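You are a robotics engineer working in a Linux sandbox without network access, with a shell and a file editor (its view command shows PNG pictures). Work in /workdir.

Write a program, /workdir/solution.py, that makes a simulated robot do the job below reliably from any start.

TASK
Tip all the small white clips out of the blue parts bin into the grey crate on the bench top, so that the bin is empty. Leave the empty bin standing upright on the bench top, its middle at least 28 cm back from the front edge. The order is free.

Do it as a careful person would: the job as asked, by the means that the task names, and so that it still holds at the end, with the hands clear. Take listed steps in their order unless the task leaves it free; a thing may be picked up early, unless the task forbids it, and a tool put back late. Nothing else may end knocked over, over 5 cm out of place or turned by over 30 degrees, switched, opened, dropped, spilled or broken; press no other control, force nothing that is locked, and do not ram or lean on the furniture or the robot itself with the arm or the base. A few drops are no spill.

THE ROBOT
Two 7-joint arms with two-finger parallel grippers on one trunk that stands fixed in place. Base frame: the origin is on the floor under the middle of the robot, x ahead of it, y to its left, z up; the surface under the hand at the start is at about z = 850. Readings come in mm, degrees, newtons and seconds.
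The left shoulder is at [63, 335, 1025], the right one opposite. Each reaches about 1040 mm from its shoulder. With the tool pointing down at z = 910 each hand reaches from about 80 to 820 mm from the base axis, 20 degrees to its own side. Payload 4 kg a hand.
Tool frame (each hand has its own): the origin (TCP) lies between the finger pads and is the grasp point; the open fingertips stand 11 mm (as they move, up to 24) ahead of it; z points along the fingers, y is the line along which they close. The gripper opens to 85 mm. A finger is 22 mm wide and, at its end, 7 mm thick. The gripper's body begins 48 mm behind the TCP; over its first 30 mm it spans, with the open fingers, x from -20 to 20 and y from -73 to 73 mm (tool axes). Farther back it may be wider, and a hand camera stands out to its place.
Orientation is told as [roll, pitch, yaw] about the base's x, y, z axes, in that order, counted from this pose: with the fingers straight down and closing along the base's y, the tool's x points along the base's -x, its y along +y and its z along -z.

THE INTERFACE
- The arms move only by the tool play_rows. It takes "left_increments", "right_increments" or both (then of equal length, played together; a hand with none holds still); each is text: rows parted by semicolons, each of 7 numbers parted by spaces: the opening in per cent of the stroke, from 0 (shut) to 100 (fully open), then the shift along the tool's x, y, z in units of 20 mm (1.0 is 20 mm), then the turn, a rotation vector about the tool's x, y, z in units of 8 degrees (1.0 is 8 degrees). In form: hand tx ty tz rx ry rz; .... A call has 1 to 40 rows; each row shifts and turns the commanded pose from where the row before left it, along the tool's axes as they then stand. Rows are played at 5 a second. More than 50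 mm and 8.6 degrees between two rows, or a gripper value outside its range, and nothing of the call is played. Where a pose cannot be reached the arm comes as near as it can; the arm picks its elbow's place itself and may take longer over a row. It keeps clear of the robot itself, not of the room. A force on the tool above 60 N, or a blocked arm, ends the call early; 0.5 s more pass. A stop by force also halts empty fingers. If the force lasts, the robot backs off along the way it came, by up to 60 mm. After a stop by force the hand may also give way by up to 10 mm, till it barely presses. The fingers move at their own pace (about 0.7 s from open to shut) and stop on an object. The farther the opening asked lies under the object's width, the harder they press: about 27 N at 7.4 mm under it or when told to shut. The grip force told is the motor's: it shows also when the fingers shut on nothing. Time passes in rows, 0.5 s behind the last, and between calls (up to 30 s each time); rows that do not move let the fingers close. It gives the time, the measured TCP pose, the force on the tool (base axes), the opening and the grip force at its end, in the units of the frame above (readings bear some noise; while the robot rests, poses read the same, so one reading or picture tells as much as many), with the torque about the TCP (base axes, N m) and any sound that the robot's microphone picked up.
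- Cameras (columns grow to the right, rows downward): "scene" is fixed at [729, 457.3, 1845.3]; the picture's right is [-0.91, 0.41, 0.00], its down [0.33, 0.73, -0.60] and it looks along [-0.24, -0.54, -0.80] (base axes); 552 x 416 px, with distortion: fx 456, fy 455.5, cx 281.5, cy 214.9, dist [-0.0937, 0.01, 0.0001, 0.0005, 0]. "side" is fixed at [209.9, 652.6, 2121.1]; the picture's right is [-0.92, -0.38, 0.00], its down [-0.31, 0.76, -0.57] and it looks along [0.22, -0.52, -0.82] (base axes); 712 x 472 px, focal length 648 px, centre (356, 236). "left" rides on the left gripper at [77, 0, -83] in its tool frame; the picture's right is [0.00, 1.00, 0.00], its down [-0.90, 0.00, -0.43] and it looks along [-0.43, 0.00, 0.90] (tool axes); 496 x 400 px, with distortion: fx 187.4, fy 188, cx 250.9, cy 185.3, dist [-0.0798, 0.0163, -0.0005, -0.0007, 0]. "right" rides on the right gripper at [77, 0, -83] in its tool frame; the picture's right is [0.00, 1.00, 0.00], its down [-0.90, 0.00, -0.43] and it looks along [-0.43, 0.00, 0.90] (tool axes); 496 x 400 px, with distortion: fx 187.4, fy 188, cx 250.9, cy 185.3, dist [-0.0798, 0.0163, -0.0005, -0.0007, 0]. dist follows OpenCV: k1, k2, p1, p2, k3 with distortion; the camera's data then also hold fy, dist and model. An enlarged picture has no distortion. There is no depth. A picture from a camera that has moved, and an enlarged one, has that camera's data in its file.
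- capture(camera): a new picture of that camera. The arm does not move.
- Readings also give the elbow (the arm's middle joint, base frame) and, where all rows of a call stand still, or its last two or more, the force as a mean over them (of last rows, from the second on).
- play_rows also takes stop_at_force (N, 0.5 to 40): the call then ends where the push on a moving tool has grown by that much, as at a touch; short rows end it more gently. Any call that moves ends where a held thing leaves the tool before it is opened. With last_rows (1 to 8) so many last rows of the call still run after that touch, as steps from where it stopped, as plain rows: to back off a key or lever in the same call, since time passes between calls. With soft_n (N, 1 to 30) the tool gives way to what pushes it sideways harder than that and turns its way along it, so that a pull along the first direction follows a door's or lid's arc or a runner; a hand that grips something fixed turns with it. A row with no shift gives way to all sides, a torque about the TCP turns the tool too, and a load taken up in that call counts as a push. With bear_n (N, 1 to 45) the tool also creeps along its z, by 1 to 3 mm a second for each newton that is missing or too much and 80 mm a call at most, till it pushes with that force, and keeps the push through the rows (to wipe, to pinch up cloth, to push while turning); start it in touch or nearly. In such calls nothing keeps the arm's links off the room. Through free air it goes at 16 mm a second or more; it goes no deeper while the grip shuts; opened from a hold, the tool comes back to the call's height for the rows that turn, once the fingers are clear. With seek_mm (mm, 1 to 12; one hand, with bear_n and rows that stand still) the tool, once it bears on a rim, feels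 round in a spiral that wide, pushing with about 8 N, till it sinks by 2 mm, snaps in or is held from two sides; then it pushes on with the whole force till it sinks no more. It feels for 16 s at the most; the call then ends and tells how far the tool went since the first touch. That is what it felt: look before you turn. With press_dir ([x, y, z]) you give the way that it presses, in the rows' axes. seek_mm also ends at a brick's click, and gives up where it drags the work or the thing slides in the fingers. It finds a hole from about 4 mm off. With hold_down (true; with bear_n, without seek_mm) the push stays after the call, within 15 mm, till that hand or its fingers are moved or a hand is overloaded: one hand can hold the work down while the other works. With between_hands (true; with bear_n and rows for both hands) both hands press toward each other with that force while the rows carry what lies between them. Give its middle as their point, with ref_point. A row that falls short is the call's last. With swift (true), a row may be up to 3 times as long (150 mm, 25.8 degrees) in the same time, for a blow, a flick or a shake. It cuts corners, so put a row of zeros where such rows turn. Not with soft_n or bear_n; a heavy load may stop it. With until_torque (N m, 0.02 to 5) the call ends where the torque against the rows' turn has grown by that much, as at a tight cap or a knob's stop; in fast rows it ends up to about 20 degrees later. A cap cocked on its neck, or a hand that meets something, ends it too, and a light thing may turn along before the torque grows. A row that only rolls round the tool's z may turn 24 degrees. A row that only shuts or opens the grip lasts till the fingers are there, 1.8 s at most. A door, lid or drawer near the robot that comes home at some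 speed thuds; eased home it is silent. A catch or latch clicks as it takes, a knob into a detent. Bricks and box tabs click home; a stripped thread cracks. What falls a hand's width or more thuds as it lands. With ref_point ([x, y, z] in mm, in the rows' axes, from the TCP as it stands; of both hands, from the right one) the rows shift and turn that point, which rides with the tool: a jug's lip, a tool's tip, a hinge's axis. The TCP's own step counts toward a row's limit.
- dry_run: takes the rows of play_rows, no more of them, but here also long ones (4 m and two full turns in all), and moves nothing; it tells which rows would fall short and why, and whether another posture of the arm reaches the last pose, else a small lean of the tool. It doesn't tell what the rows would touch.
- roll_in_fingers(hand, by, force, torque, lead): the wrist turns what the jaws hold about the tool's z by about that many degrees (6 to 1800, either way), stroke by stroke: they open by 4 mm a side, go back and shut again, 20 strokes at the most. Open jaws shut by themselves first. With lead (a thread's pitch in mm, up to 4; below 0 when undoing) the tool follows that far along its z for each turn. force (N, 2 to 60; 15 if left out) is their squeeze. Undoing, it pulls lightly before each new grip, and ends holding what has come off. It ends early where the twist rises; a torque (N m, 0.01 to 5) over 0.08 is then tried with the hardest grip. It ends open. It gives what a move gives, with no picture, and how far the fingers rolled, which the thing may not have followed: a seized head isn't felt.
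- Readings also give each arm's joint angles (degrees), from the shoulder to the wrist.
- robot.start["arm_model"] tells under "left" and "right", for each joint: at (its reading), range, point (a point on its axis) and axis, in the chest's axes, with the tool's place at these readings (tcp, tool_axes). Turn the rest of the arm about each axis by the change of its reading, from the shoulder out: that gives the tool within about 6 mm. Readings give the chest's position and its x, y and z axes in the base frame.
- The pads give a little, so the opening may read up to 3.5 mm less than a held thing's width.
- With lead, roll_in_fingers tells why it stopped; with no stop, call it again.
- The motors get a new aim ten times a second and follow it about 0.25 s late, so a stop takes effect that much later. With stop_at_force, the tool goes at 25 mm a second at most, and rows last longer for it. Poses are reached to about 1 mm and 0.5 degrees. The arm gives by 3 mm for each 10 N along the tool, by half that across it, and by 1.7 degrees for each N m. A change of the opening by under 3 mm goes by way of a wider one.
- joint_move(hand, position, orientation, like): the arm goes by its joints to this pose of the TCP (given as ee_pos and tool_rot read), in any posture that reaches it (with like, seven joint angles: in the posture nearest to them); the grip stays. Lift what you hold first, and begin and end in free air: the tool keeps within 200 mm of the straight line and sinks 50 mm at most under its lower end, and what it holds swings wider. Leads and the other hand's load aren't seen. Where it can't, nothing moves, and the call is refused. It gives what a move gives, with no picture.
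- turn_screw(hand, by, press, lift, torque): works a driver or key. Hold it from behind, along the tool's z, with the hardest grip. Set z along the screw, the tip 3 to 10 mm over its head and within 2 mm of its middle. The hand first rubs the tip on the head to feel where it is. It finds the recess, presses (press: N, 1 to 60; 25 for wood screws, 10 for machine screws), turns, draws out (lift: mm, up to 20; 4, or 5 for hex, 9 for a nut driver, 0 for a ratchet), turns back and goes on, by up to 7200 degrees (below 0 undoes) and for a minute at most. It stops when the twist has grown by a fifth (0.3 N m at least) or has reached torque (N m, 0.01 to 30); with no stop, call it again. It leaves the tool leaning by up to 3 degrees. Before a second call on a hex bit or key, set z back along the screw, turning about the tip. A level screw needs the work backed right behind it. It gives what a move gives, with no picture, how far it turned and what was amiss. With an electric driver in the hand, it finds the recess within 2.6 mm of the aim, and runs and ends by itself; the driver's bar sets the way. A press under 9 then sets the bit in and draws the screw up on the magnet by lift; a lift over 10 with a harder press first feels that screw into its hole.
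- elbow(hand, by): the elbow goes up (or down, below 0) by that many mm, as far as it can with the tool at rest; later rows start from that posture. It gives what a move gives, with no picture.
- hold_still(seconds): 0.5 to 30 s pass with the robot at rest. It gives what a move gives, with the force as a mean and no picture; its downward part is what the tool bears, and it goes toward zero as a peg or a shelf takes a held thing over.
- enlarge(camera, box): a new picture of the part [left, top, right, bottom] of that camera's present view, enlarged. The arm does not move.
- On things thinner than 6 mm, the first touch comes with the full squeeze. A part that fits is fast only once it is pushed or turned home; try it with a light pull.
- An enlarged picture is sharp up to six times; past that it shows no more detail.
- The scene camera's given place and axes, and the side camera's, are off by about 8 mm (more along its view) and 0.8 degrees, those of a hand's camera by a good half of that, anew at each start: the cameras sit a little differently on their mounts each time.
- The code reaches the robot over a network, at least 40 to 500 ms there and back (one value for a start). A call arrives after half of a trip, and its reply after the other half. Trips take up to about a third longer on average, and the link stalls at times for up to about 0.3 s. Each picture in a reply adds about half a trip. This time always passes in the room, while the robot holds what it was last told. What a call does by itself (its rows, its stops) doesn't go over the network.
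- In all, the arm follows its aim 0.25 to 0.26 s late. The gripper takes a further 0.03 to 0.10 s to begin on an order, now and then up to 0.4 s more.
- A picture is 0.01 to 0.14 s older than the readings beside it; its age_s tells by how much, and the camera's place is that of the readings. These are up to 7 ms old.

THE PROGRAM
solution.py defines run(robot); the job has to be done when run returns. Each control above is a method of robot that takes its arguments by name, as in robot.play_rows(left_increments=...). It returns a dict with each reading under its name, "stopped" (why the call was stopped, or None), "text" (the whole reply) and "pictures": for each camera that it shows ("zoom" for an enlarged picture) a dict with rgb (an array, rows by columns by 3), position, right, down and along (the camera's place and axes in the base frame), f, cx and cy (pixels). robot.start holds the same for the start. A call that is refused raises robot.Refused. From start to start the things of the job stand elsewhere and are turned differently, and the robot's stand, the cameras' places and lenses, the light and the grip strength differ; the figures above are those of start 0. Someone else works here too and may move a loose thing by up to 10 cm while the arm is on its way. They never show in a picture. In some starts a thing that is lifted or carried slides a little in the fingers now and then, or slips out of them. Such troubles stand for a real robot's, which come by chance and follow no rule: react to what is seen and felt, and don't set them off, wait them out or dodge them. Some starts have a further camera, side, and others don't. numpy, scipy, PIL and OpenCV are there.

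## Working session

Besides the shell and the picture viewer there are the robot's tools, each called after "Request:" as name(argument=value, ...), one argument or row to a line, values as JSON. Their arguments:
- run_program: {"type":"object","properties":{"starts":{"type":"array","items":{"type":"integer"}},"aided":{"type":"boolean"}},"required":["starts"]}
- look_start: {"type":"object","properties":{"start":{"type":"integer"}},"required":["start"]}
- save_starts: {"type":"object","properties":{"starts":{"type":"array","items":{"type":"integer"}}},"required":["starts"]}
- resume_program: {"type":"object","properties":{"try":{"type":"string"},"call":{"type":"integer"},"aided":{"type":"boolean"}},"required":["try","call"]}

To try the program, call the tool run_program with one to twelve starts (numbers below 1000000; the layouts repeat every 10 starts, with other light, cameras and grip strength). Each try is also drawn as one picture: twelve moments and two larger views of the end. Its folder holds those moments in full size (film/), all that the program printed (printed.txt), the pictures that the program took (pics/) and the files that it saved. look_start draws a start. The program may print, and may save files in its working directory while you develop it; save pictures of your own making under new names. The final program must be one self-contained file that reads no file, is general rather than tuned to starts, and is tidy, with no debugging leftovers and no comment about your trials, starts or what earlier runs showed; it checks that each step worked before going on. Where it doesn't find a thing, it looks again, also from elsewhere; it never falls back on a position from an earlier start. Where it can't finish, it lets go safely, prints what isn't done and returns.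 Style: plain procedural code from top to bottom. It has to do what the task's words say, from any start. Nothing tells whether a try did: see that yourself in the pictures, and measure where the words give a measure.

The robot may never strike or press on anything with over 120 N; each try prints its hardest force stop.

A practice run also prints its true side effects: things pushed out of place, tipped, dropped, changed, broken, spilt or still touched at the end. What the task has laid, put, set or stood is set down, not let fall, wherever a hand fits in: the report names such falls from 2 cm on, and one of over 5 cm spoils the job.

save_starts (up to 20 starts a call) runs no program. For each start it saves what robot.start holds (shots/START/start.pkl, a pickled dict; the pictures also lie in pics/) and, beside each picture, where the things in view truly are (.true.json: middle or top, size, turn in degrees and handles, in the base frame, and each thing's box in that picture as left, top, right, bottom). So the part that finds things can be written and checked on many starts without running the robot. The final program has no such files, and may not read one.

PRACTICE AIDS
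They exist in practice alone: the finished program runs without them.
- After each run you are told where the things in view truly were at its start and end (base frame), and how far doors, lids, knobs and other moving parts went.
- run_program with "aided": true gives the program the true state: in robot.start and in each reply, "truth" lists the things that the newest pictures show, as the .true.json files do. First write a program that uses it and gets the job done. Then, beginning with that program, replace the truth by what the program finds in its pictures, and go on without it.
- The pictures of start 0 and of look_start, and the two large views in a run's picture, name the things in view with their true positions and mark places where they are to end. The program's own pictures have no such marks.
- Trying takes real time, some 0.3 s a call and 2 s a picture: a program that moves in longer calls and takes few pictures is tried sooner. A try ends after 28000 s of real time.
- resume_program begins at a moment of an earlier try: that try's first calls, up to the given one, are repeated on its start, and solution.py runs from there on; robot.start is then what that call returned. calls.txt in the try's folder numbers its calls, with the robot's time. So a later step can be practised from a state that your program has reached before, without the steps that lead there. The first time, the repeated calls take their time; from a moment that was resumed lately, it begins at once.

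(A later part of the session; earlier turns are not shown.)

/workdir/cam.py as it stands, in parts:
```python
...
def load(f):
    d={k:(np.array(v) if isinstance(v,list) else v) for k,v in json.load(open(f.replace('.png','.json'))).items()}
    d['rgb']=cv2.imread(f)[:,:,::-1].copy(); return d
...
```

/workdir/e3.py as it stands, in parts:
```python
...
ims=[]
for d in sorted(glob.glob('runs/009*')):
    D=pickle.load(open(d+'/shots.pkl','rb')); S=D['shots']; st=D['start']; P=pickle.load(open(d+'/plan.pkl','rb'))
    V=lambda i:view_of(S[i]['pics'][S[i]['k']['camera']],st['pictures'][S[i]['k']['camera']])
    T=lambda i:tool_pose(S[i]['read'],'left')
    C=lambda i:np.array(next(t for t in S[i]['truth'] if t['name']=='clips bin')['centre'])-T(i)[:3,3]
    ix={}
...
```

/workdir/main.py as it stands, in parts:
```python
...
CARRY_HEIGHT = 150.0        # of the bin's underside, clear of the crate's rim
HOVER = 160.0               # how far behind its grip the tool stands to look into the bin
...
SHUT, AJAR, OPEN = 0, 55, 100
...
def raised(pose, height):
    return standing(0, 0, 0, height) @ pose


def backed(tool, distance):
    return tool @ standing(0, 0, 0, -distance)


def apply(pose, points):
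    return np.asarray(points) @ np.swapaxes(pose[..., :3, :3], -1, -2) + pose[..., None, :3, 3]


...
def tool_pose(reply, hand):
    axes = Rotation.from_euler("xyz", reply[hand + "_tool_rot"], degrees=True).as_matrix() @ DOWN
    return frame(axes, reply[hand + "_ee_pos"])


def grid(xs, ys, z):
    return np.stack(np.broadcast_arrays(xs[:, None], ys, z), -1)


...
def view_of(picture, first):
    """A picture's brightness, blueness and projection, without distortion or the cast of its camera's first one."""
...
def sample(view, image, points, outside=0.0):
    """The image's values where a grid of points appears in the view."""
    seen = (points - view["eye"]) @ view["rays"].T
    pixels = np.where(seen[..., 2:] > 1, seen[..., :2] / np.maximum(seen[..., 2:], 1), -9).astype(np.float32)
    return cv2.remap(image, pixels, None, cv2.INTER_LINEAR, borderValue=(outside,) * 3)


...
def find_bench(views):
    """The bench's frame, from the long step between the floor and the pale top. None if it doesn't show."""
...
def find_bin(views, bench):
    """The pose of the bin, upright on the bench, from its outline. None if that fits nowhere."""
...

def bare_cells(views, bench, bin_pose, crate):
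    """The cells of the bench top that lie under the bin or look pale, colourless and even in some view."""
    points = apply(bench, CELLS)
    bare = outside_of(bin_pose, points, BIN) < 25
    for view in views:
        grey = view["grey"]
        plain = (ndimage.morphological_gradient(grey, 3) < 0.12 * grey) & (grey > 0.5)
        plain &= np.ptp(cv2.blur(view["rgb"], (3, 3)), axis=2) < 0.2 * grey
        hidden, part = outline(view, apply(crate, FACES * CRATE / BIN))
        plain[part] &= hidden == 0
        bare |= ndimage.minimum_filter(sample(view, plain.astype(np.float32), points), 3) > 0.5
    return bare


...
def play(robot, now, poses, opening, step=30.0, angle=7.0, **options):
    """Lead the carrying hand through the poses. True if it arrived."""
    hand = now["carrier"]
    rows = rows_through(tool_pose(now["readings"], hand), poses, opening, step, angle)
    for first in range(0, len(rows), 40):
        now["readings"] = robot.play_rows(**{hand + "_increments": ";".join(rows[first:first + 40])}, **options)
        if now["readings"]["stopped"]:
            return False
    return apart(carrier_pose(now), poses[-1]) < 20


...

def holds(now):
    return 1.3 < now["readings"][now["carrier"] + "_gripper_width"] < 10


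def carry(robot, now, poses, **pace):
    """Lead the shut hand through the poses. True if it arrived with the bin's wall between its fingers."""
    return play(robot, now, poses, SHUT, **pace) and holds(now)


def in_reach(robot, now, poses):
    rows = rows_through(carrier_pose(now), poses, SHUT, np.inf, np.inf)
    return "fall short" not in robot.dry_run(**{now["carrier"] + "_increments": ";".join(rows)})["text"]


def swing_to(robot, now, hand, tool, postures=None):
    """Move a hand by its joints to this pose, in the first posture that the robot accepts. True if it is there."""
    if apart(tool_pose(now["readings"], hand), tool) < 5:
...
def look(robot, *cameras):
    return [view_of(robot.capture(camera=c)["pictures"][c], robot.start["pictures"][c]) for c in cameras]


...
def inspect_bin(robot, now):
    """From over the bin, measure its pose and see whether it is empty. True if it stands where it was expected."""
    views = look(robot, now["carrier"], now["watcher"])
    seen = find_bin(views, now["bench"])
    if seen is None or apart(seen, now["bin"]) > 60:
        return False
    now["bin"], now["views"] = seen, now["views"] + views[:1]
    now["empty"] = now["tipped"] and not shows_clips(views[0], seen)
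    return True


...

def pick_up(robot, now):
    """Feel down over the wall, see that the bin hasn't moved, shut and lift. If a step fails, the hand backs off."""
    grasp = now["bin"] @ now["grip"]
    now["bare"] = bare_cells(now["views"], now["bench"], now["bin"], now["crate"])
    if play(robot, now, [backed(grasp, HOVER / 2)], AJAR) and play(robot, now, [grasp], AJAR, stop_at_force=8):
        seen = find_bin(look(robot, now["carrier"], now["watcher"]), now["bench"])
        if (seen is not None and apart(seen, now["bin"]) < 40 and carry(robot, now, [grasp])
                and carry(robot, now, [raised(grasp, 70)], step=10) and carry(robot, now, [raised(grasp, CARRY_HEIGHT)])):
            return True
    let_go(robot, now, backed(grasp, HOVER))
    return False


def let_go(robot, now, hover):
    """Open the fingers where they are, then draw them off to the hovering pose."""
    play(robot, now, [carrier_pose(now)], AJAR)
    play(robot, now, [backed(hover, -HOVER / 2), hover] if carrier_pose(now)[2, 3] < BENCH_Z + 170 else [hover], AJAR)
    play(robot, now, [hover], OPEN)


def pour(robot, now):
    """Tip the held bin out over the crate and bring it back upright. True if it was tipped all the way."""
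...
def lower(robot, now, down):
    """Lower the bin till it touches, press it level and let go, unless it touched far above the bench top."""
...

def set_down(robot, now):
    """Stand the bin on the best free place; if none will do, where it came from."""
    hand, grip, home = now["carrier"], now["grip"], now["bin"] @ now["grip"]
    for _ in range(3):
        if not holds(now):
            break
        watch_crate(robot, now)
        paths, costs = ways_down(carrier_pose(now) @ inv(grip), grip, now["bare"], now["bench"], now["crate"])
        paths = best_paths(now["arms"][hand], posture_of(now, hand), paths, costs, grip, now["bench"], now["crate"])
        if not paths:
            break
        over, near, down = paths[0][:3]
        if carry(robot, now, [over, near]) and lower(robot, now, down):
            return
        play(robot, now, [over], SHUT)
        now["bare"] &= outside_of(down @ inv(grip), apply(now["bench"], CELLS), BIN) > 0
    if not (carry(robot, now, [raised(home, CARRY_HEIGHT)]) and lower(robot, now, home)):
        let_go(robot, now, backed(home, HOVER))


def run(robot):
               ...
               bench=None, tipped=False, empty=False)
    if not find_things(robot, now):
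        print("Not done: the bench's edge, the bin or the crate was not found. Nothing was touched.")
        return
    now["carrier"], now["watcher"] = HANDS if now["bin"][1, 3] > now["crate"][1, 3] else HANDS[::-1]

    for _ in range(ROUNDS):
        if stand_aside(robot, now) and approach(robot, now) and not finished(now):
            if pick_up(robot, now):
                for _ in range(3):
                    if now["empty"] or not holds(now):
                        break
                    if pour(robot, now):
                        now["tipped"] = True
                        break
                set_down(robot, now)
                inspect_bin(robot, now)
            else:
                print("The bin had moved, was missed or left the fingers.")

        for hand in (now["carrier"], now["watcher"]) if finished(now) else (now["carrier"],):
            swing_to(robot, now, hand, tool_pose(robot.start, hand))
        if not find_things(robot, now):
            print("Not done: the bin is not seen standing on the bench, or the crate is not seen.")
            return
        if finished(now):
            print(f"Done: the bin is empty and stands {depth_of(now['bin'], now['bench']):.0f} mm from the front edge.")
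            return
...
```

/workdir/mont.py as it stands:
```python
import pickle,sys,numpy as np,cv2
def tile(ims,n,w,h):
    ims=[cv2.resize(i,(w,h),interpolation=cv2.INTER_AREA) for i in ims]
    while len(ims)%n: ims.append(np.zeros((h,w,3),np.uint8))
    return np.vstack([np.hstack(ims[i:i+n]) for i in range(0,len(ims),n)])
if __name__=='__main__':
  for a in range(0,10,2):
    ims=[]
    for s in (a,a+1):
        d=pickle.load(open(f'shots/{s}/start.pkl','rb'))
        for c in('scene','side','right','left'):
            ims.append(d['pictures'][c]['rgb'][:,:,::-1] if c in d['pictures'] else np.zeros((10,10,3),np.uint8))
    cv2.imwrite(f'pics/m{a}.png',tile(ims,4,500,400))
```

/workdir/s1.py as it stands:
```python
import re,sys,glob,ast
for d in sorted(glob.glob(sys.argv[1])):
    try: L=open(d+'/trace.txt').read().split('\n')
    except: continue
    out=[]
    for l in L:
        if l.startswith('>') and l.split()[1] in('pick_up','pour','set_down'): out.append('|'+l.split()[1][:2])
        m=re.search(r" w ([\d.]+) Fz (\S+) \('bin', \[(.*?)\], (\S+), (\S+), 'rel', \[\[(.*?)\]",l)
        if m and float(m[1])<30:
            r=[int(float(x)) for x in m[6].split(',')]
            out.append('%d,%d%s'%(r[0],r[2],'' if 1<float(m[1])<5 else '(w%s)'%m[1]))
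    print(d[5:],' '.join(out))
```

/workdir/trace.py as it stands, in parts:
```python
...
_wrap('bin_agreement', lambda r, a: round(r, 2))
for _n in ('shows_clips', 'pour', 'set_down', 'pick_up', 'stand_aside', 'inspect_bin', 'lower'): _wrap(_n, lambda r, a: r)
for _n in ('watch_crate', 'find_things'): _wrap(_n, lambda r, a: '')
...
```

View /workdir/pics/v.png

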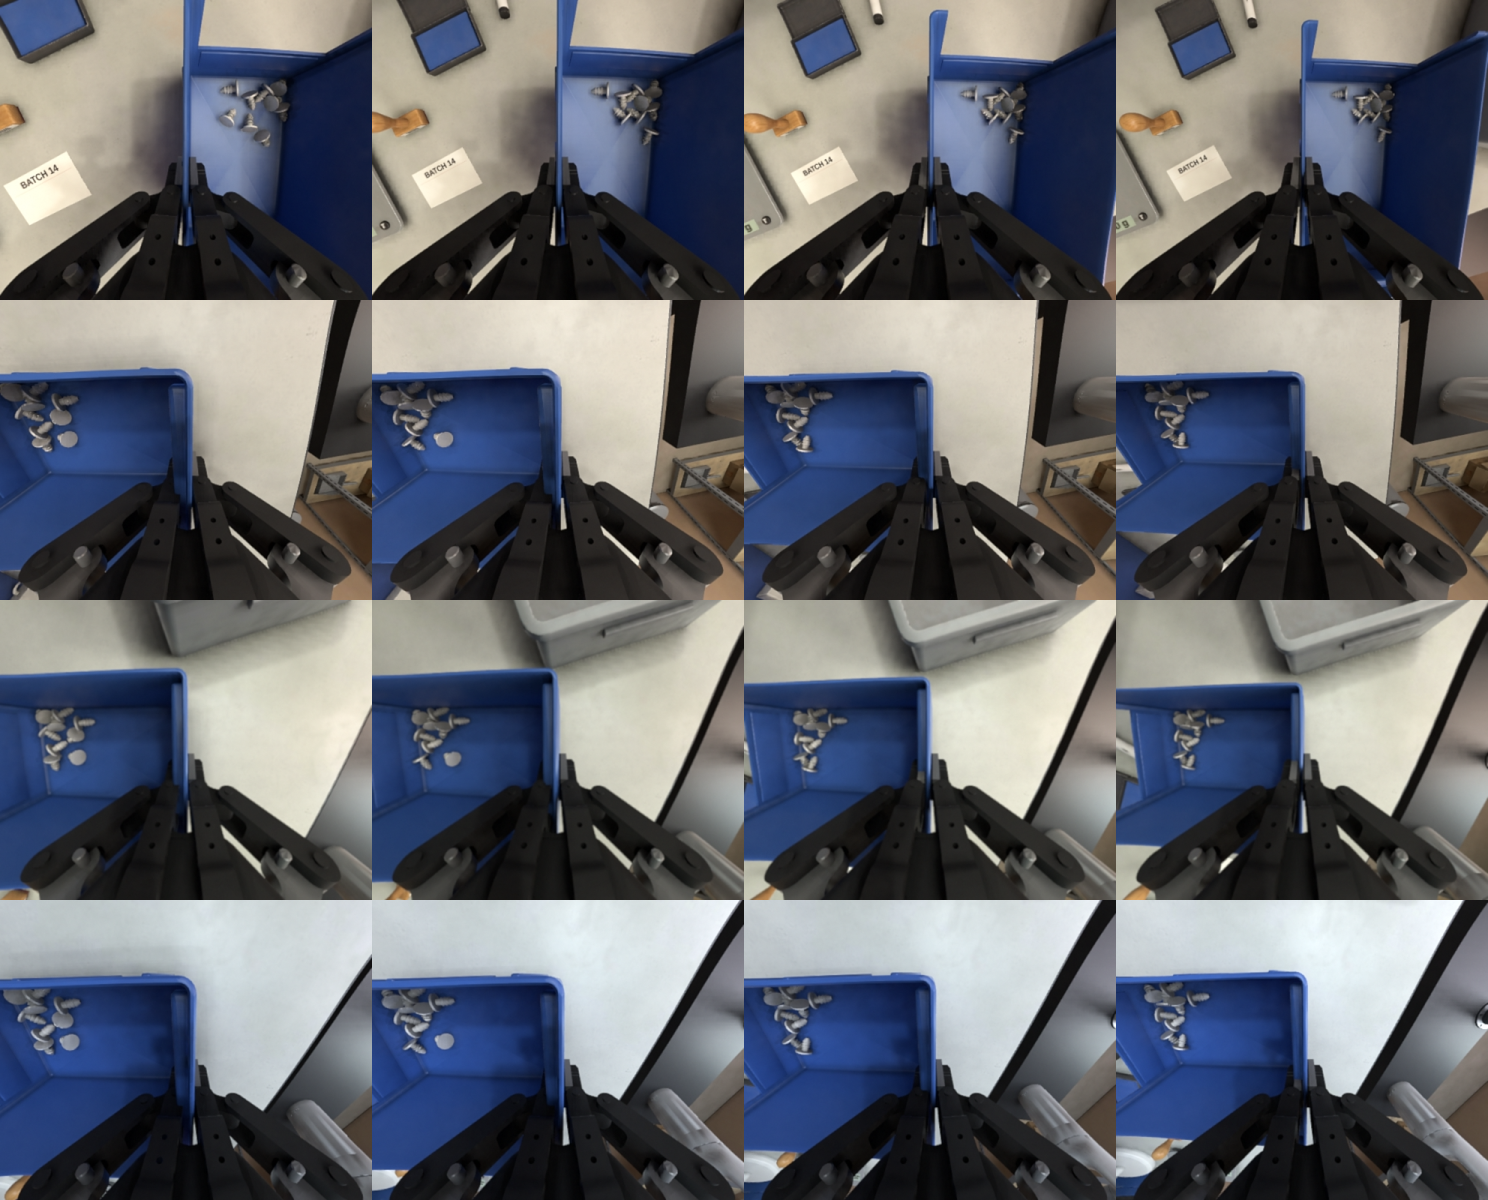

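```bash
cd /workdir && cat > e4.py <<'E'
from main import *
import pickle,glob,sys
from mont import tile
np.set_printoptions(precision=0,suppress=True,linewidth=200)
MODE=int(sys.argv[1])
def floor_of(view,pose,margin):
    pts=apply(pose,grid(np.arange(-130.0-margin,131+margin,2),np.arange(-88.0-margin,89+margin,2),6.0))
    grey=np.log(sample(view,view["grey"],pts)+0.05)
    blue=view["blue"]>0.15
    if MODE==1: blue=ndimage.binary_fill_holes(blue)&(blue|(view["grey"]>0.2))
    if MODE==2: blue=ndimage.minimum_filter(blue|(view["grey"]>0.3),1); blue=ndimage.binary_closing(blue,iterations=2)
    ok=ndimage.minimum_filter(sample(view,blue.astype(np.float32),pts),5)>0.5
    g=cv2.GaussianBlur(grey,(0,0),1)-cv2.GaussianBlur(grey,(0,0),2.5)
    return (np.tanh(g*float(sys.argv[2]))*ok).astype(np.float32)
def drift(a,b,pa,pb,M,zs):
    A=floor_of(a,pa,0)
    sc=np.array([cv2.matchTemplate(floor_of(b,raised(pb,-s),M),A,cv2.TM_CCORR_NORMED) for s in zs])
    k,i,j=np.unravel_index(sc.argmax(),sc.shape)
    far=np.hypot(*(np.indices(sc.shape[1:])-np.array([i,j])[:,None,None]))>10
    return np.array([2*i-M,2*j-M,zs[k]]),round(float(sc.max()),2),round(float((sc*far).max()),2)
ims=[]
for d in sorted(glob.glob('runs/009*')):
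    D=pickle.load(open(d+'/shots.pkl','rb')); S=D['shots']; st=D['start']; P=pickle.load(open(d+'/plan.pkl','rb'))
    V=lambda i:view_of(S[i]['pics'][S[i]['k']['camera']],st['pictures'][S[i]['k']['camera']])
    T=lambda i:tool_pose(S[i]['read'],'left')
    C=lambda i:np.array(next(t for t in S[i]['truth'] if t['name']=='clips bin')['centre'])-T(i)[:3,3]
    ix={}
    for i,s in enumerate(S): ix.setdefault(s['stage'],i)
    i=ix['shut']; h=ix['/inspect_bin']; out=[]
    for j in (i,ix['off']):
        out.append(drift(V(h),V(j),P['bin'],T(j)@inv(P['grip']),100,[0]))
    for k in ('lift0','lift14','lift26'):
        j=ix[k]; r=drift(V(i),V(j),T(i)@inv(P['grip']),T(j)@inv(P['grip']),12,range(0,41,4))
        out.append((round((C(i)-C(j))[2]),int(r[0][2]),r[1]))
    print(d[9:],*[str(o).replace('array','').replace(' ','') for o in out])
    ims+=[np.uint8(127+127*np.dstack([floor_of(V(j),p,0)]*3)) for j,p in ((h,P['bin']),(i,T(i)@inv(P['grip'])))]
cv2.imwrite('pics/v.png',tile(ims,10,178,262))
E
for m in 0 2 1; do echo $m; python3 e4.py $m 15; done
```

```text
0
start0 (([0,6,0]),0.54,0.35) (([34,6,0]),0.56,0.38) (4,4,0.7) (20,20,0.61) (29,24,0.6)
start1 (([-12,-6,0]),0.46,0.38) (([-10,94,0]),0.28,0.27) (6,4,0.74) (20,20,0.66) (31,32,0.64)
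start12 (([10,0,0]),0.45,0.31) (([10,-32,0]),0.54,0.34) (6,8,0.76) (20,20,0.71) (34,36,0.66)
start13 (([10,0,0]),0.46,0.46) (([12,-42,0]),0.35,0.32) (7,4,0.84) (19,16,0.72) (31,24,0.62)
start15 (([-4,-2,0]),0.52,0.31) (([-6,34,0]),0.54,0.39) (6,8,0.75) (20,20,0.69) (32,32,0.65)
start2 (([18,6,0]),0.4,0.26) (([18,-32,0]),0.49,0.35) (6,8,0.75) (21,24,0.71) (32,32,0.68)
start3 (([8,0,0]),0.3,0.28) (([8,-32,0]),0.45,0.35) (6,4,0.77) (20,16,0.67) (33,28,0.55)
start4 (([4,2,0]),0.43,0.3) (([4,-36,0]),0.52,0.33) (6,8,0.81) (20,20,0.74) (32,32,0.69)
start5 (([2,-2,0]),0.57,0.34) (([4,30,0]),0.59,0.4) (6,8,0.71) (20,20,0.69) (32,32,0.67)
start7 (([0,8,0]),0.46,0.3) (([42,8,0]),0.33,0.31) (4,4,0.6) (17,0,0.45) (30,32,0.45)
2
start0 (([0,6,0]),0.48,0.31) (([36,4,0]),0.49,0.31) (4,4,0.63) (20,24,0.57) (29,32,0.53)
start1 (([0,-4,0]),0.46,0.32) (([2,-38,0]),0.28,0.25) (6,4,0.68) (20,20,0.57) (31,28,0.55)
start12 (([8,2,0]),0.45,0.25) (([8,-32,0]),0.45,0.27) (6,4,0.65) (20,20,0.56) (34,36,0.5)
start13 (([-10,0,0]),0.39,0.27) (([-12,-42,0]),0.29,0.26) (7,4,0.75) (19,16,0.61) (31,28,0.46)
start15 (([-2,0,0]),0.47,0.26) (([2,34,0]),0.44,0.31) (6,8,0.66) (20,20,0.57) (32,32,0.5)
start2 (([14,8,0]),0.41,0.18) (([16,-30,0]),0.35,0.24) (6,8,0.58) (21,20,0.52) (32,32,0.49)
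start3 (([0,2,0]),0.24,0.2) (([-20,-32,0]),0.24,0.23) (6,4,0.68) (20,20,0.58) (33,32,0.48)
start4 (([0,4,0]),0.37,0.24) (([0,-36,0]),0.33,0.24) (6,8,0.67) (20,20,0.65) (32,32,0.59)
start5 (([4,-2,0]),0.49,0.28) (([6,30,0]),0.46,0.31) (6,8,0.6) (20,20,0.58) (32,32,0.55)
start7 (([0,10,0]),0.48,0.31) (([24,10,0]),0.32,0.28) (4,4,0.56) (17,16,0.4) (30,32,0.37)
1
start0 (([0,6,0]),0.47,0.26) (([36,4,0]),0.45,0.28) (4,4,0.64) (20,20,0.59) (29,32,0.55)
start1 (([-10,-6,0]),0.37,0.29) (([-10,94,0]),0.24,0.23) (6,4,0.62) (20,20,0.46) (31,32,0.46)
start12 (([8,2,0]),0.43,0.22) (([10,-32,0]),0.42,0.24) (6,4,0.64) (20,20,0.53) (34,36,0.49)
start13 (([-10,0,0]),0.4,0.28) (([12,-42,0]),0.28,0.26) (7,4,0.71) (19,16,0.52) (31,28,0.47)
start15 (([-2,0,0]),0.49,0.28) (([2,34,0]),0.43,0.34) (6,8,0.66) (20,20,0.58) (32,32,0.52)
start2 (([16,8,0]),0.39,0.21) (([18,-30,0]),0.35,0.24) (6,8,0.55) (21,20,0.5) (32,32,0.49)
start3 (([6,4,0]),0.29,0.19) (([8,-32,0]),0.39,0.27) (6,8,0.68) (20,20,0.52) (33,32,0.46)
start4 (([4,4,0]),0.35,0.23) (([4,-36,0]),0.31,0.22) (6,8,0.66) (20,20,0.63) (32,32,0.6)
start5 (([4,-2,0]),0.5,0.29) (([6,30,0]),0.47,0.33) (6,8,0.61) (20,20,0.6) (32,32,0.59)
start7 (([0,8,0]),0.45,0.25) (([40,8,0]),0.26,0.24) (4,4,0.55) (17,16,0.37) (30,28,0.34)
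```

View /workdir/pics/v.png

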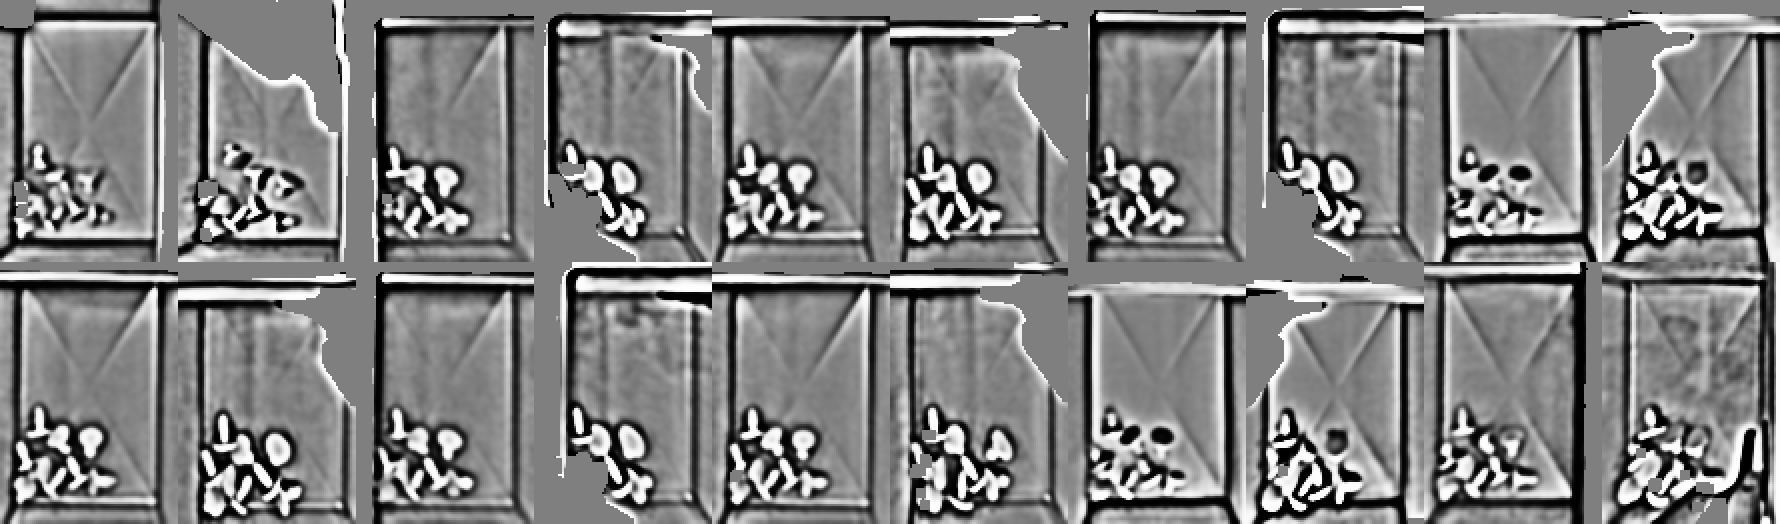

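```bash
cd /workdir && cat > e5.py <<'E'
from main import *
import pickle,glob,sys,time
np.set_printoptions(precision=0,suppress=True,linewidth=200)
data=[]
for d in sorted(glob.glob('runs/00[89]*')):
    D=pickle.load(open(d+'/shots.pkl','rb')); S=D['shots']; st=D['start']
    V=lambda i:view_of(S[i]['pics'][S[i]['k']['camera']],st['pictures'][S[i]['k']['camera']])
    T=lambda i:tool_pose(S[i]['read'],'left')
    B=lambda i:np.array(next(t for t in S[i]['truth'] if t['name']=='clips bin')['centre'])
    if '009' in d:
        P=pickle.load(open(d+'/plan.pkl','rb')); ix={}
        for i,s in enumerate(S): ix.setdefault(s['stage'],i)
        i=ix['shut']; h=ix['/inspect_bin']; G=lambda j:T(j)@inv(P['grip'])
        data+=[('same',V(h),V(i),P['bin'],G(i),0),('off',V(h),V(ix['off']),P['bin'],G(ix['off']),35)]
        for k in ('lift0','lift14','lift26'):
            j=ix[k]; data.append((k,V(i),V(j),G(i),G(j),(B(i)-T(i)[:3,3]-B(j)+T(j)[:3,3])[2]))
    else:
        bench=find_bench([V(0),V(1)]); n=0
        for i,s in enumerate(S):
            if s['stage']=='/pick_up' and s['k']['camera']=='left' and n<3:
                n+=1; e=find_bin([V(i-2),V(i-1)],bench); data.append(('ajar',V(i-2),V(i),e,e,0))
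pickle.dump(data,open('drift.pkl','wb'))
E
python3 e5.py; cat > e6.py <<'E'
from main import *
import pickle,sys,time
np.set_printoptions(precision=0,suppress=True,linewidth=200)
data=pickle.load(open('drift.pkl','rb'))
def floor_of(view,pose,margin,c):
    pts=apply(pose,grid(np.arange(-c['l']-margin,c['l']+1.0+margin,2),np.arange(-c['w']-margin,c['w']+1.0+margin,2),6.0))
    grey=np.log(sample(view,view["grey"],pts)+0.05)
    lit=(view["blue"]>0.15)|(view["grey"]>0.3)
    if c['close']: lit=ndimage.binary_closing(lit,iterations=c['close'])
    ok=ndimage.minimum_filter(sample(view,lit.astype(np.float32),pts),c['er'])>0.5
    g=cv2.GaussianBlur(grey,(0,0),1)-cv2.GaussianBlur(grey,(0,0),c['s'])
    return np.tanh(g*c['gain'])*ok
def drift(a,b,pa,pb,c):
    A=floor_of(a,pa,0,c); M=c['M']; zs=np.arange(0,41,4)
    sc=np.array([cv2.matchTemplate(floor_of(b,raised(pb,-s),M,c),A,cv2.TM_CCORR_NORMED) for s in zs])
    dist=norm(np.moveaxis(np.indices(sc.shape),0,-1)*[4,2,2]-[0,M,M],axis=-1)
    sc=sc-c['pen']*dist
    return dist.flat[sc.argmax()], sc[dist<=20].max()-sc[dist>20].max()
base=dict(l=120,w=78,close=2,er=7,s=2.5,gain=15,M=80,pen=0.0)
for ch in eval(sys.argv[1]):
    c={**base,**ch}; R={}; t=time.time()
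    for k,a,b,pa,pb,tr in data: R.setdefault(k,[]).append(drift(a,b,pa,pb,c))
    print(ch, round((time.time()-t)/len(data),2))
    for k in R: r=np.array(R[k]); print('  ',k,r[:,0],'margin',round(r[:,1].min(),2),round(r[:,1].max(),2))
E
python3 e6.py "[{},dict(l=112,w=70),dict(gain=6),dict(l=112,w=70,gain=6,s=4),dict(close=4)]"
```

```text
{} 0.08
   ajar [ 3. 41.  9.  6. 22.  6. 16.  6.  0.  0.  2.  2. 41. 11.  6.  2.  4.  4.  3.  5.  4.] margin -0.04 0.29
   same [ 6.  4. 13. 15.  2. 20. 32.  9.  4. 10.] margin -0.03 0.19
   off [35. 55. 33. 38. 34. 48. 33. 45. 31. 39.] margin -0.3 -0.06
   lift0 [4. 4. 4. 4. 8. 9. 6. 8. 8. 2.] margin 0.14 0.33
   lift14 [16. 16. 20. 17. 20. 20. 20. 20. 20. 13.] margin -0.03 0.1
   lift26 [21. 28. 36. 21. 32. 32. 32. 32. 32. 28.] margin -0.29 -0.02
{'l': 112, 'w': 70} 0.07
   ajar [33.  7.  2.  6.  7.  9. 11.  0.  6.  3.  2.  2.  7.  4.  2.  3.  6.  6.  3.  5.  4.] margin -0.01 0.34
   same [ 6. 35. 17. 19.  4. 16. 15.  5.  3.  8.] margin -0.03 0.12
   off [36. 55. 34. 43. 37. 47. 34. 42. 33. 48.] margin -0.24 -0.07
   lift0 [2. 5. 4. 6. 4. 9. 9. 8. 8. 4.] margin 0.16 0.3
   lift14 [16. 16. 20. 17. 17. 16. 12. 20. 20. 16.] margin -0.01 0.08
   lift26 [36. 28. 32. 18. 28. 28. 28. 32. 32. 28.] margin -0.29 0.01
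{'gain': 6} 0.07
   ajar [ 6. 41.  9.  6. 37.  6. 16.  6.  0.  0.  2.  2.  8.  9.  6.  2.  4.  4.  4.  5.  4.] margin -0.03 0.26
   same [18.  4.  9. 20.  2. 20. 32. 14.  4. 10.] margin -0.06 0.18
   off [35. 63. 33. 44. 34. 33. 41. 45. 31. 39.] margin -0.26 -0.04
   lift0 [4. 4. 4. 4. 8. 9. 4. 8. 8. 2.] margin 0.13 0.31
   lift14 [16. 16. 20. 17. 20. 20. 16. 20. 20. 16.] margin -0.03 0.09
   lift26 [32. 28. 36. 21. 32. 32. 32. 32. 32. 24.] margin -0.29 -0.0
{'l': 112, 'w': 70, 'gain': 6, 's': 4} 0.07
   ajar [15.  9.  2.  6.  7. 12. 16.  0.  0.  3.  2.  2.  7.  6.  2.  3.  6.  7.  3.  2.  4.] margin 0.0 0.37
   same [ 6. 36. 13. 11.  4. 16.  9.  5.  4.  8.] margin -0.01 0.16
   off [36. 55. 34. 44. 36. 46. 46. 42. 33. 46.] margin -0.3 -0.06
   lift0 [2. 4. 4. 6. 4. 6. 9. 4. 8. 0.] margin 0.17 0.29
   lift14 [13. 16. 20. 14. 17. 16. 20. 20. 16. 12.] margin -0.01 0.05
   lift26 [28. 28. 32. 19. 32. 24. 32. 32. 32. 24.] margin -0.26 0.01
{'close': 4} 0.08
   ajar [ 3. 41.  9.  6. 22.  4. 15.  6.  0.  0.  2.  2. 41.  9.  4.  4.  4.  4.  4.  5.  4.] margin -0.04 0.28
   same [ 6.  4. 13. 13.  2. 20. 32.  6.  4. 10.] margin -0.04 0.2
   off [35. 55. 33. 43. 34. 48. 33. 45. 31. 39.] margin -0.29 -0.06
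   lift0 [4. 4. 4. 4. 8. 9. 4. 8. 8. 2.] margin 0.15 0.31
   lift14 [16. 16. 20. 17. 20. 20. 20. 20. 20. 16.] margin -0.03 0.1
   lift26 [28. 28. 36. 28. 32. 32. 32. 32. 32. 28.] margin -0.32 -0.02
```

```bash
cd /workdir && python3 - <<'E'
s=open('e6.py').read()
s=s.replace("def drift(a,b,pa,pb,c):","def drift(a,b,pa,pb,c,tol):").replace("sc[dist<=20].max()-sc[dist>20].max()","sc[dist<=tol].max()-sc[dist>tol].max()").replace("drift(a,b,pa,pb,c))","drift(a,b,pa,pb,c,c['t2'] if 'lift' in k else c['t1']))")
s=s.replace("print('  ',k,r[:,0],'margin',round(r[:,1].min(),2),round(r[:,1].max(),2))","print('  ',k,np.sort(r[:,1]*100))").replace("pen=0.0)","pen=0.0,t1=22,t2=13)")
open('e6.py','w').write(s)
E
python3 e6.py "[dict(l=112,w=70,close=4,M=100),dict(l=116,w=74,close=4,M=100),dict(l=112,w=70,close=4,gain=10,s=4,M=100),dict(l=116,w=74,close=4,gain=30,M=100)]"
```

```text
{'l': 112, 'w': 70, 'close': 4, 'M': 100} 0.06
   ajar [-1.  1.  2.  5.  7.  8.  9.  9. 10. 11. 12. 13. 14. 15. 15. 17. 19. 23. 23. 30. 33.]
   same [-3.  4.  5.  6.  9. 10. 11. 11. 11. 13.]
   off [-25. -24. -21. -18. -17. -17. -14. -10.  -8.  -5.]
   lift0 [ 3.  8.  9. 11. 13. 14. 14. 15. 17. 21.]
   lift14 [-14. -14. -11. -10.  -7.  -4.  -3.  -2.  -1.  -0.]
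   lift26 [-33. -32. -22. -22. -17. -15. -12.  -9.  -7.  -6.]
{'l': 116, 'w': 74, 'close': 4, 'M': 100} 0.06
   ajar [-1. -0.  1.  2.  3.  5.  9. 11. 11. 11. 12. 16. 17. 17. 20. 20. 22. 25. 27. 29. 32.]
   same [-3.  0.  4.  4.  6.  7.  8.  8. 13. 16.]
   off [-26. -25. -20. -20. -19. -18. -12. -11. -10.  -6.]
   lift0 [ 8.  9.  9. 10. 11. 11. 13. 14. 15. 16.]
   lift14 [-20. -15. -15. -12.  -5.  -4.  -4.  -4.   0.   0.]
   lift26 [-40. -28. -20. -19. -18. -17. -13. -12.  -9.  -8.]
{'l': 112, 'w': 70, 'close': 4, 'gain': 10, 's': 4, 'M': 100} 0.06
   ajar [ 3.  5.  6.  6.  8.  8.  9.  9.  9. 11. 11. 12. 12. 12. 14. 14. 17. 21. 22. 29. 35.]
   same [ 7.  8. 10. 10. 11. 11. 12. 13. 15. 15.]
   off [-31. -27. -26. -21. -19. -13. -12. -12.  -5.  -4.]
   lift0 [ 4.  5. 10. 10. 12. 12. 13. 14. 14. 16.]
   lift14 [-9. -8. -6. -5. -4. -2. -2. -2.  0.  1.]
   lift26 [-36. -35. -27. -19. -14. -14. -12. -10. -10.  -9.]
{'l': 116, 'w': 74, 'close': 4, 'gain': 30, 'M': 100} 0.06
   ajar [ 2.  3.  3.  3.  5.  7.  8. 12. 12. 14. 15. 16. 17. 17. 17. 19. 20. 28. 29. 29. 31.]
   same [ 1.  2.  3.  5.  7.  9. 11. 13. 15. 17.]
   off [-27. -26. -23. -22. -19. -18. -15. -13. -12.  -7.]
   lift0 [ 8.  9. 10. 11. 11. 12. 13. 13. 14. 15.]
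   lift14 [-17. -14. -13. -13.  -6.  -5.  -4.  -4.  -1.   1.]
   lift26 [-40. -28. -22. -21. -19. -18. -16. -13. -10. -10.]
```

```bash
cd /workdir && cp main.py main_v8.py && python3 - <<'E'
s=open('main.py').read()
def rep(a,b):
    global s
    assert s.count(a)==1,a
    s=s.replace(a,b)
rep('''def bare_cells(views''','''def floor_pattern(view, bin_pose, margin=0):
    """The light and dark of the bin's floor and of what lies on it, as from above, without the black gripper."""
    xs, ys = (np.arange(-half - margin, half + margin + 1, 2.0) for half in (112, 70))
    floor = apply(bin_pose, grid(xs, ys, 6.0))
    grey = np.log(sample(view, view["grey"], floor) + 0.05)
    lit = ndimage.binary_closing((view["blue"] > 0.15) | (view["grey"] > 0.3), iterations=4)
    shown = ndimage.minimum_filter(sample(view, lit.astype(np.float32), floor), 7) > 0.5
    return np.tanh(10 * (cv2.GaussianBlur(grey, (0, 0), 1) - cv2.GaussianBlur(grey, (0, 0), 4))) * shown


def has_shifted(pattern, view, bin_pose, tolerance):
    """Whether the floor's pattern is clearly found beside or under the place where the bin should be."""
    layers = [floor_pattern(view, raised(bin_pose, -sunk), 100) for sunk in range(0, 41, 4)]
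    fits = np.array([cv2.matchTemplate(layer, pattern, cv2.TM_CCORR_NORMED) for layer in layers])
    near = norm(np.moveaxis(np.indices(fits.shape), 0, -1) * [4, 2, 2] - [0, 100, 100], axis=-1) <= tolerance
    return fits[~near].max() > fits[near].max() + 0.04


def bare_cells(views''')
rep('''        now["readings"] = robot.play_rows(**{hand + "_increments": ";".join(rows[first:first + 40])}, **options)
''','''        try:
            now["readings"] = robot.play_rows(**{hand + "_increments": ";".join(rows[first:first + 40])}, **options)
        except robot.Refused:
            return False
''')
rep('''    return "fall short" not in robot.dry_run(**{now["carrier"] + "_increments": ";".join(rows)})["text"]
''','''    try:
        return "fall short" not in robot.dry_run(**{now["carrier"] + "_increments": ";".join(rows)})["text"]
    except robot.Refused:
        return False
''')
rep('''def holds(now):
    return 1.3 < now["readings"][now["carrier"] + "_gripper_width"] < 10
''','''def holds(now, widest=10):
    """Whether the bin's wall is between the shut fingers. Where it hangs askew, they stand wider."""
    return 1.3 < now["readings"][now["carrier"] + "_gripper_width"] < widest
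''')
a=s.index('def pick_up'); b=s.index('def let_go')
s=s[:a]+'''def take_hold(robot, now):
    """Feel down over the wall and shut. True if the wall is held and the bin has not moved since the last look."""
    grasp = now["bin"] @ now["grip"]
    if (play(robot, now, [backed(grasp, HOVER / 2)], AJAR) and play(robot, now, [grasp], AJAR, stop_at_force=8)
            and carry(robot, now, [grasp])):
        view, = look(robot, now["carrier"])
        if not has_shifted(now["pattern"], view, now["bin"], 22):
            now["pattern"] = floor_pattern(view, now["bin"])
            return True
    print("The bin had moved or was missed.")
    let_go(robot, now, backed(grasp, HOVER))
    return False


def lift(robot, now):
    """Lift the bin off the bench, then over the crate's height. If it slides in the fingers, it is put back."""
    for height in (45, CARRY_HEIGHT):
        aim = raised(now["bin"], height)
        if not carry(robot, now, [aim @ now["grip"]], step=12) or has_shifted(
                now["pattern"], *look(robot, now["carrier"]), aim, 13):
            print("The bin slid in the fingers or left them.")
            put_back(robot, now)
            return False
    return True


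'''+s[b:]
rep('''    now["bin"], now["views"] = seen, now["views"] + views[:1]
''','''    now["bin"], now["pattern"] = seen, floor_pattern(views[0], seen)
    now["bare"] = bare_cells(now["views"] + views[:1], now["bench"], seen, now["crate"])
''')
rep('''def set_down(robot, now):''','''def put_back(robot, now):
    """From over the place where the bin came from, lower it if it is still in the fingers, and let go."""
    home = now["bin"] @ now["grip"]
    if not (holds(now, 40) and lower(robot, now, home)):
        let_go(robot, now, backed(home, HOVER))


def set_down(robot, now):''')
rep('''    hand, grip, home = now["carrier"], now["grip"], now["bin"] @ now["grip"]
''','''    hand, grip = now["carrier"], now["grip"]
''')
rep('''    if not (carry(robot, now, [raised(home, CARRY_HEIGHT)]) and lower(robot, now, home)):
        let_go(robot, now, backed(home, HOVER))
''','''    play(robot, now, [raised(now["bin"] @ grip, CARRY_HEIGHT)], SHUT)
    put_back(robot, now)
''')
rep('''            if pick_up(robot, now):
                for _ in range(3):
                    if now["empty"] or not holds(now):
                        break
                    if pour(robot, now):
                        now["tipped"] = True
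                        break
                set_down(robot, now)
                inspect_bin(robot, now)
            else:
                print("The bin had moved, was missed or left the fingers.")
''','''            if take_hold(robot, now) and lift(robot, now):
                if not now["empty"]:
                    now["tipped"] |= any(holds(now) and pour(robot, now) for _ in range(3))
                set_down(robot, now)
                inspect_bin(robot, now)
''')
open('main.py','w').write(s)
t=open('trace.py').read()
t=t.replace("'pick_up'","'take_hold', 'lift'").replace("'shows_clips',","'shows_clips', 'has_shifted',")
open('trace.py','w').write(t)
E
sed -i "s/in('pick_up','pour','set_down')/in('take_hold','lift','pour','set_down')/" s1.py; cat main.py trace.py > solution.py; python3 -c "import solution"
```

```text
(no output)
```

Request:
run_program(
  starts=[6,8,9,11,15,17],
  aided=true,
)

```text
start 6: the program ran to its end; ended at 125 s after 40 calls; force stops 0; side effects: none; picture: runs/010_start6/film.png
truly, at the start (base frame, mm): clips bin middle [564.0, 142.0, 912.0], turned -83.0 degrees; grey crate middle [650.0, -230.0, 910.0], turned -90.0 degrees; white trim clip middle [458.0, 191.0, 861.0], turned -114.0 degrees; white trim clip middle [476.0, 160.0, 861.0], turned 64.0 degrees; white trim clip middle [495.0, 195.0, 861.0], turned 161.0 degrees; white trim clip middle [510.0, 159.0, 861.0], turned -90.0 degrees; white trim clip middle [480.0, 182.0, 861.0], turned 28.0 degrees; white trim clip middle [480.0, 116.0, 861.0], turned 16.0 degrees; white trim clip middle [529.0, 185.0, 861.0], turned 42.0 degrees; white trim clip middle [512.0, 132.0, 861.0], turned 85.0 degrees; white trim clip middle [488.0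, 145.0, 861.0], turned 164.0 degrees; checking bench top [720.0, 20.0, 850.0], turned -90.0 degrees
truly, at the end (base frame, mm): clips bin middle [564.0, 276.0, 912.0], turned -81.0 degrees; grey crate middle [650.0, -230.0, 910.0], turned -90.0 degrees; white trim clip middle [671.0, -318.0, 861.0], turned -146.0 degrees; white trim clip middle [578.0, -347.0, 861.0], turned 164.0 degrees; white trim clip middle [536.0, -107.0, 861.0], turned -33.0 degrees; white trim clip middle [620.0, -268.0, 861.0], turned 112.0 degrees; white trim clip middle [611.0, -188.0, 865.0], turned 154.0 degrees; white trim clip middle [623.0, -58.0, 861.0], turned 176.0 degrees; white trim clip middle [692.0, -292.0, 861.0], turned -33.0 degrees; white trim clip middle [577.0, -100.0, 861.0], turned 59.0 degrees; white trim clip middle [591.0, -127.0, 861.0], turned -162.0 degrees; checking bench top [720.0, 20.0, 850.0], turned -90.0 degrees
truly, parts that move: bench scale tare button slides from 0 (shut) to 2 (open) mm: -0 at the start, -0 to -0 on the way, -0 at the end
Done: the bin is empty and stands 316 mm from the front edge.

start 8: the program ran to its end; ended at 134 s after 50 calls; force stops 0; side effects: none; picture: runs/010_start8/film.png
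truly, at the start (base frame, mm): clips bin middle [623.0, 297.0, 912.0], turned -124.0 degrees; grey crate middle [701.0, -79.0, 910.0], turned 78.0 degrees; white trim clip middle [576.0, 404.0, 861.0], turned -155.0 degrees; white trim clip middle [569.0, 369.0, 861.0], turned 22.0 degrees; white trim clip middle [607.0, 382.0, 861.0], turned 120.0 degrees; white trim clip middle [594.0, 345.0, 861.0], turned -131.0 degrees; white trim clip middle [586.0, 383.0, 861.0], turned -14.0 degrees; white trim clip middle [543.0, 333.0, 861.0], turned -26.0 degrees; white trim clip middle [625.0, 352.0, 861.0], turned 1.0 degrees; white trim clip middle [577.0, 324.0, 861.0], turned 44.0 degrees; white trim clip middle [568.0, 349.0, 861.0], turned 123.0 degrees; checking bench top [820.0, 70.0, 850.0], turned -90.0 degrees
truly, at the end (base frame, mm): clips bin middle [693.0, 335.0, 912.0], turned -123.0 degrees; grey crate middle [701.0, -79.0, 910.0], turned 78.0 degrees; white trim clip middle [759.0, -36.0, 865.0], turned -55.0 degrees; white trim clip middle [641.0, -104.0, 861.0], turned 73.0 degrees; white trim clip middle [711.0, 71.0, 865.0], turned 83.0 degrees; white trim clip middle [688.0, -141.0, 861.0], turned -148.0 degrees; white trim clip middle [647.0, 22.0, 865.0], turned -49.0 degrees; white trim clip middle [622.0, -21.0, 861.0], turned -34.0 degrees; checking bench top [820.0, 70.0, 850.0], turned -90.0 degrees
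The bin slid in the fingers or left them.
Done: the bin is empty and stands 347 mm from the front edge.

start 9: the program ran to its end; ended at 168 s after 67 calls; force stops 0; side effects: none; picture: runs/010_start9/film.png
truly, at the start (base frame, mm): clips bin middle [668.0, 66.0, 912.0], turned 67.0 degrees; grey crate middle [528.0, -262.0, 910.0], turned -7.0 degrees; white trim clip middle [735.0, -30.0, 861.0], turned 36.0 degrees; white trim clip middle [735.0, 6.0, 861.0], turned -147.0 degrees; white trim clip middle [701.0, -15.0, 861.0], turned -49.0 degrees; white trim clip middle [706.0, 24.0, 861.0], turned 60.0 degrees; white trim clip middle [721.0, -11.0, 861.0], turned 177.0 degrees; white trim clip middle [754.0, 46.0, 861.0], turned 165.0 degrees; white trim clip middle [676.0, 11.0, 861.0], turned -168.0 degrees; white trim clip middle [718.0, 48.0, 861.0], turned -125.0 degrees; white trim clip middle [733.0, 25.0, 861.0], turned -46.0 degrees; checking bench top [720.0, 70.0, 850.0], turned -90.0 degrees
truly, at the end (base frame, mm): clips bin middle [670.0, 68.0, 912.0], turned 66.0 degrees; grey crate middle [528.0, -262.0, 910.0], turned -7.0 degrees; white trim clip middle [539.0, -318.0, 861.0], turned -143.0 degrees; white trim clip middle [505.0, -205.0, 865.0], turned 172.0 degrees; white trim clip middle [628.0, -167.0, 861.0], turned -59.0 degrees; white trim clip middle [611.0, -153.0, 861.0], turned -163.0 degrees; white trim clip middle [654.0, -276.0, 861.0], turned -16.0 degrees; white trim clip middle [621.0, -348.0, 861.0], turned -162.0 degrees; white trim clip middle [514.0, -190.0, 861.0], turned 25.0 degrees; white trim clip middle [471.0, -253.0, 865.0], turned -144.0 degrees; white trim clip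 middle [703.0, -193.0, 861.0], turned 34.0 degrees; checking bench top [720.0, 70.0, 850.0], turned -90.0 degrees
The bin slid in the fingers or left them.
The bin slid in the fingers or left them.
Done: the bin is empty and stands 425 mm from the front edge.

start 11: the program ran to its end; ended at 88 s after 33 calls; force stops 0; side effects: none; picture: runs/010_start11/film.png
truly, at the start (base frame, mm): clips bin middle [589.0, 259.0, 912.0], turned 79.0 degrees; grey crate middle [654.0, -187.0, 910.0], turned 82.0 degrees; white trim clip middle [675.0, 180.0, 861.0], turned 48.0 degrees; white trim clip middle [668.0, 215.0, 861.0], turned -134.0 degrees; white trim clip middle [638.0, 187.0, 861.0], turned -37.0 degrees; white trim clip middle [635.0, 226.0, 861.0], turned 73.0 degrees; white trim clip middle [657.0, 195.0, 861.0], turned -170.0 degrees; white trim clip middle [677.0, 258.0, 861.0], turned 178.0 degrees; white trim clip middle [609.0, 208.0, 861.0], turned -156.0 degrees; white trim clip middle [642.0, 252.0, 861.0], turned -112.0 degrees; white trim clip middle [661.0, 233.0, 861.0], turned -34.0 degrees; checking bench top [770.0, 70.0, 850.0], turned -90.0 degrees
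truly, at the end (base frame, mm): clips bin middle [644.0, 186.0, 912.0], turned 80.0 degrees; grey crate middle [654.0, -187.0, 910.0], turned 82.0 degrees; white trim clip middle [727.0, -93.0, 861.0], turned 129.0 degrees; white trim clip middle [787.0, -122.0, 865.0], turned 101.0 degrees; white trim clip middle [731.0, -143.0, 865.0], turned 110.0 degrees; white trim clip middle [694.0, -235.0, 861.0], turned -125.0 degrees; white trim clip middle [723.0, -122.0, 865.0], turned 128.0 degrees; white trim clip middle [714.0, -194.0, 861.0], turned 18.0 degrees; white trim clip middle [572.0, -211.0, 861.0], turned -159.0 degrees; white trim clip middle [563.0, -176.0, 861.0], turned 167.0 degrees; white trim clip middle [660.0, -262.0, 865.0], turned -152.0 degrees; checking bench top [770.0, 70.0, 850.0], turned -90.0 degrees
truly, parts that move: bench scale tare button slides from 0 (shut) to 2 (open) mm: -0 at the start, -0 to -0 on the way, -0 at the end
Done: the bin is empty and stands 349 mm from the front edge.

start 15: the program ran to its end; ended at 163 s after 66 calls; force stops 0; side effects: none; picture: runs/010_start15/film.png
truly, at the start (base frame, mm): clips bin middle [554.0, 171.0, 912.0], turned -65.0 degrees; grey crate middle [569.0, -229.0, 910.0], turned 99.0 degrees; white trim clip middle [438.0, 186.0, 861.0], turned -97.0 degrees; white trim clip middle [464.0, 162.0, 861.0], turned 81.0 degrees; white trim clip middle [472.0, 201.0, 861.0], turned 178.0 degrees; white trim clip middle [498.0, 171.0, 861.0], turned -72.0 degrees; white trim clip middle [462.0, 184.0, 861.0], turned 45.0 degrees; white trim clip middle [482.0, 121.0, 861.0], turned 33.0 degrees; white trim clip middle [508.0, 201.0, 861.0], turned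 59.0 degrees; white trim clip middle [507.0, 146.0, 861.0], turned 103.0 degrees; white trim clip middle [480.0, 151.0, 861.0], turned -179.0 degrees; checking bench top [770.0, 20.0, 850.0], turned -90.0 degrees
truly, at the end (base frame, mm): clips bin middle [631.0, 222.0, 912.0], turned -84.0 degrees; grey crate middle [569.0, -229.0, 910.0], turned 99.0 degrees; white trim clip middle [536.0, -192.0, 861.0], turned -146.0 degrees; white trim clip middle [597.0, -100.0, 865.0], turned 21.0 degrees; white trim clip middle [584.0, -198.0, 861.0], turned 44.0 degrees; white trim clip middle [632.0, -101.0, 865.0], turned -163.0 degrees; white trim clip middle [594.0, -256.0, 861.0], turned 156.0 degrees; white trim clip middle [545.0, -315.0, 865.0], turned -156.0 degrees; white trim clip middle [569.0, -260.0, 865.0], turned -151.0 degrees; white trim clip middle [570.0, -79.0, 861.0], turned 101.0 degrees; white trim clip middle [480.0, -251.0, 865.0], turned -51.0 degrees; checking bench top [770.0, 20.0, 850.0], turned -90.0 degrees
The bin slid in the fingers or left them.
The bin slid in the fingers or left them.
Done: the bin is empty and stands 333 mm from the front edge.

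start 17: the program ran to its end; ended at 126 s after 50 calls; force stops 0; side effects: none; picture: runs/010_start17/film.png
truly, at the start (base frame, mm): clips bin middle [495.0, 234.0, 912.0], turned -114.0 degrees; grey crate middle [584.0, -145.0, 910.0], turned 47.0 degrees; white trim clip middle [429.0, 330.0, 861.0], turned -145.0 degrees; white trim clip middle [428.0, 295.0, 861.0], turned 33.0 degrees; white trim clip middle [463.0, 315.0, 861.0], turned 130.0 degrees; white trim clip middle [458.0, 276.0, 861.0], turned -121.0 degrees; white trim clip middle [443.0, 311.0, 861.0], turned -3.0 degrees; white trim clip middle [410.0, 255.0, 861.0], turned -15.0 degrees; white trim clip middle [487.0, 288.0, 861.0], turned 11.0 degrees; white trim clip middle [445.0, 253.0, 861.0], turned 55.0 degrees; white trim clip middle [431.0, 275.0, 861.0], turned 133.0 degrees; checking bench top [720.0, 120.0, 850.0], turned -90.0 degrees
truly, at the end (base frame, mm): clips bin middle [594.0, 332.0, 912.0], turned -115.0 degrees; grey crate middle [584.0, -145.0, 910.0], turned 47.0 degrees; white trim clip middle [542.0, -200.0, 861.0], turned 30.0 degrees; white trim clip middle [538.0, -18.0, 861.0], turned 10.0 degrees; white trim clip middle [700.0, -45.0, 861.0], turned -142.0 degrees; white trim clip middle [574.0, 14.0, 861.0], turned 112.0 degrees; white trim clip middle [511.0, -149.0, 861.0], turned 102.0 degrees; white trim clip middle [519.0, -105.0, 861.0], turned 73.0 degrees; white trim clip middle [645.0, 32.0, 865.0], turned -130.0 degrees; white trim clip middle [614.0, -106.0, 865.0], turned 62.0 degrees; white trim clip middle [670.0, -5.0, 861.0], turned -104.0 degrees; checking bench top [720.0, 120.0, 850.0], turned -90.0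 degrees
The bin slid in the fingers or left them.
Done: the bin is empty and stands 344 mm from the front edge.
```

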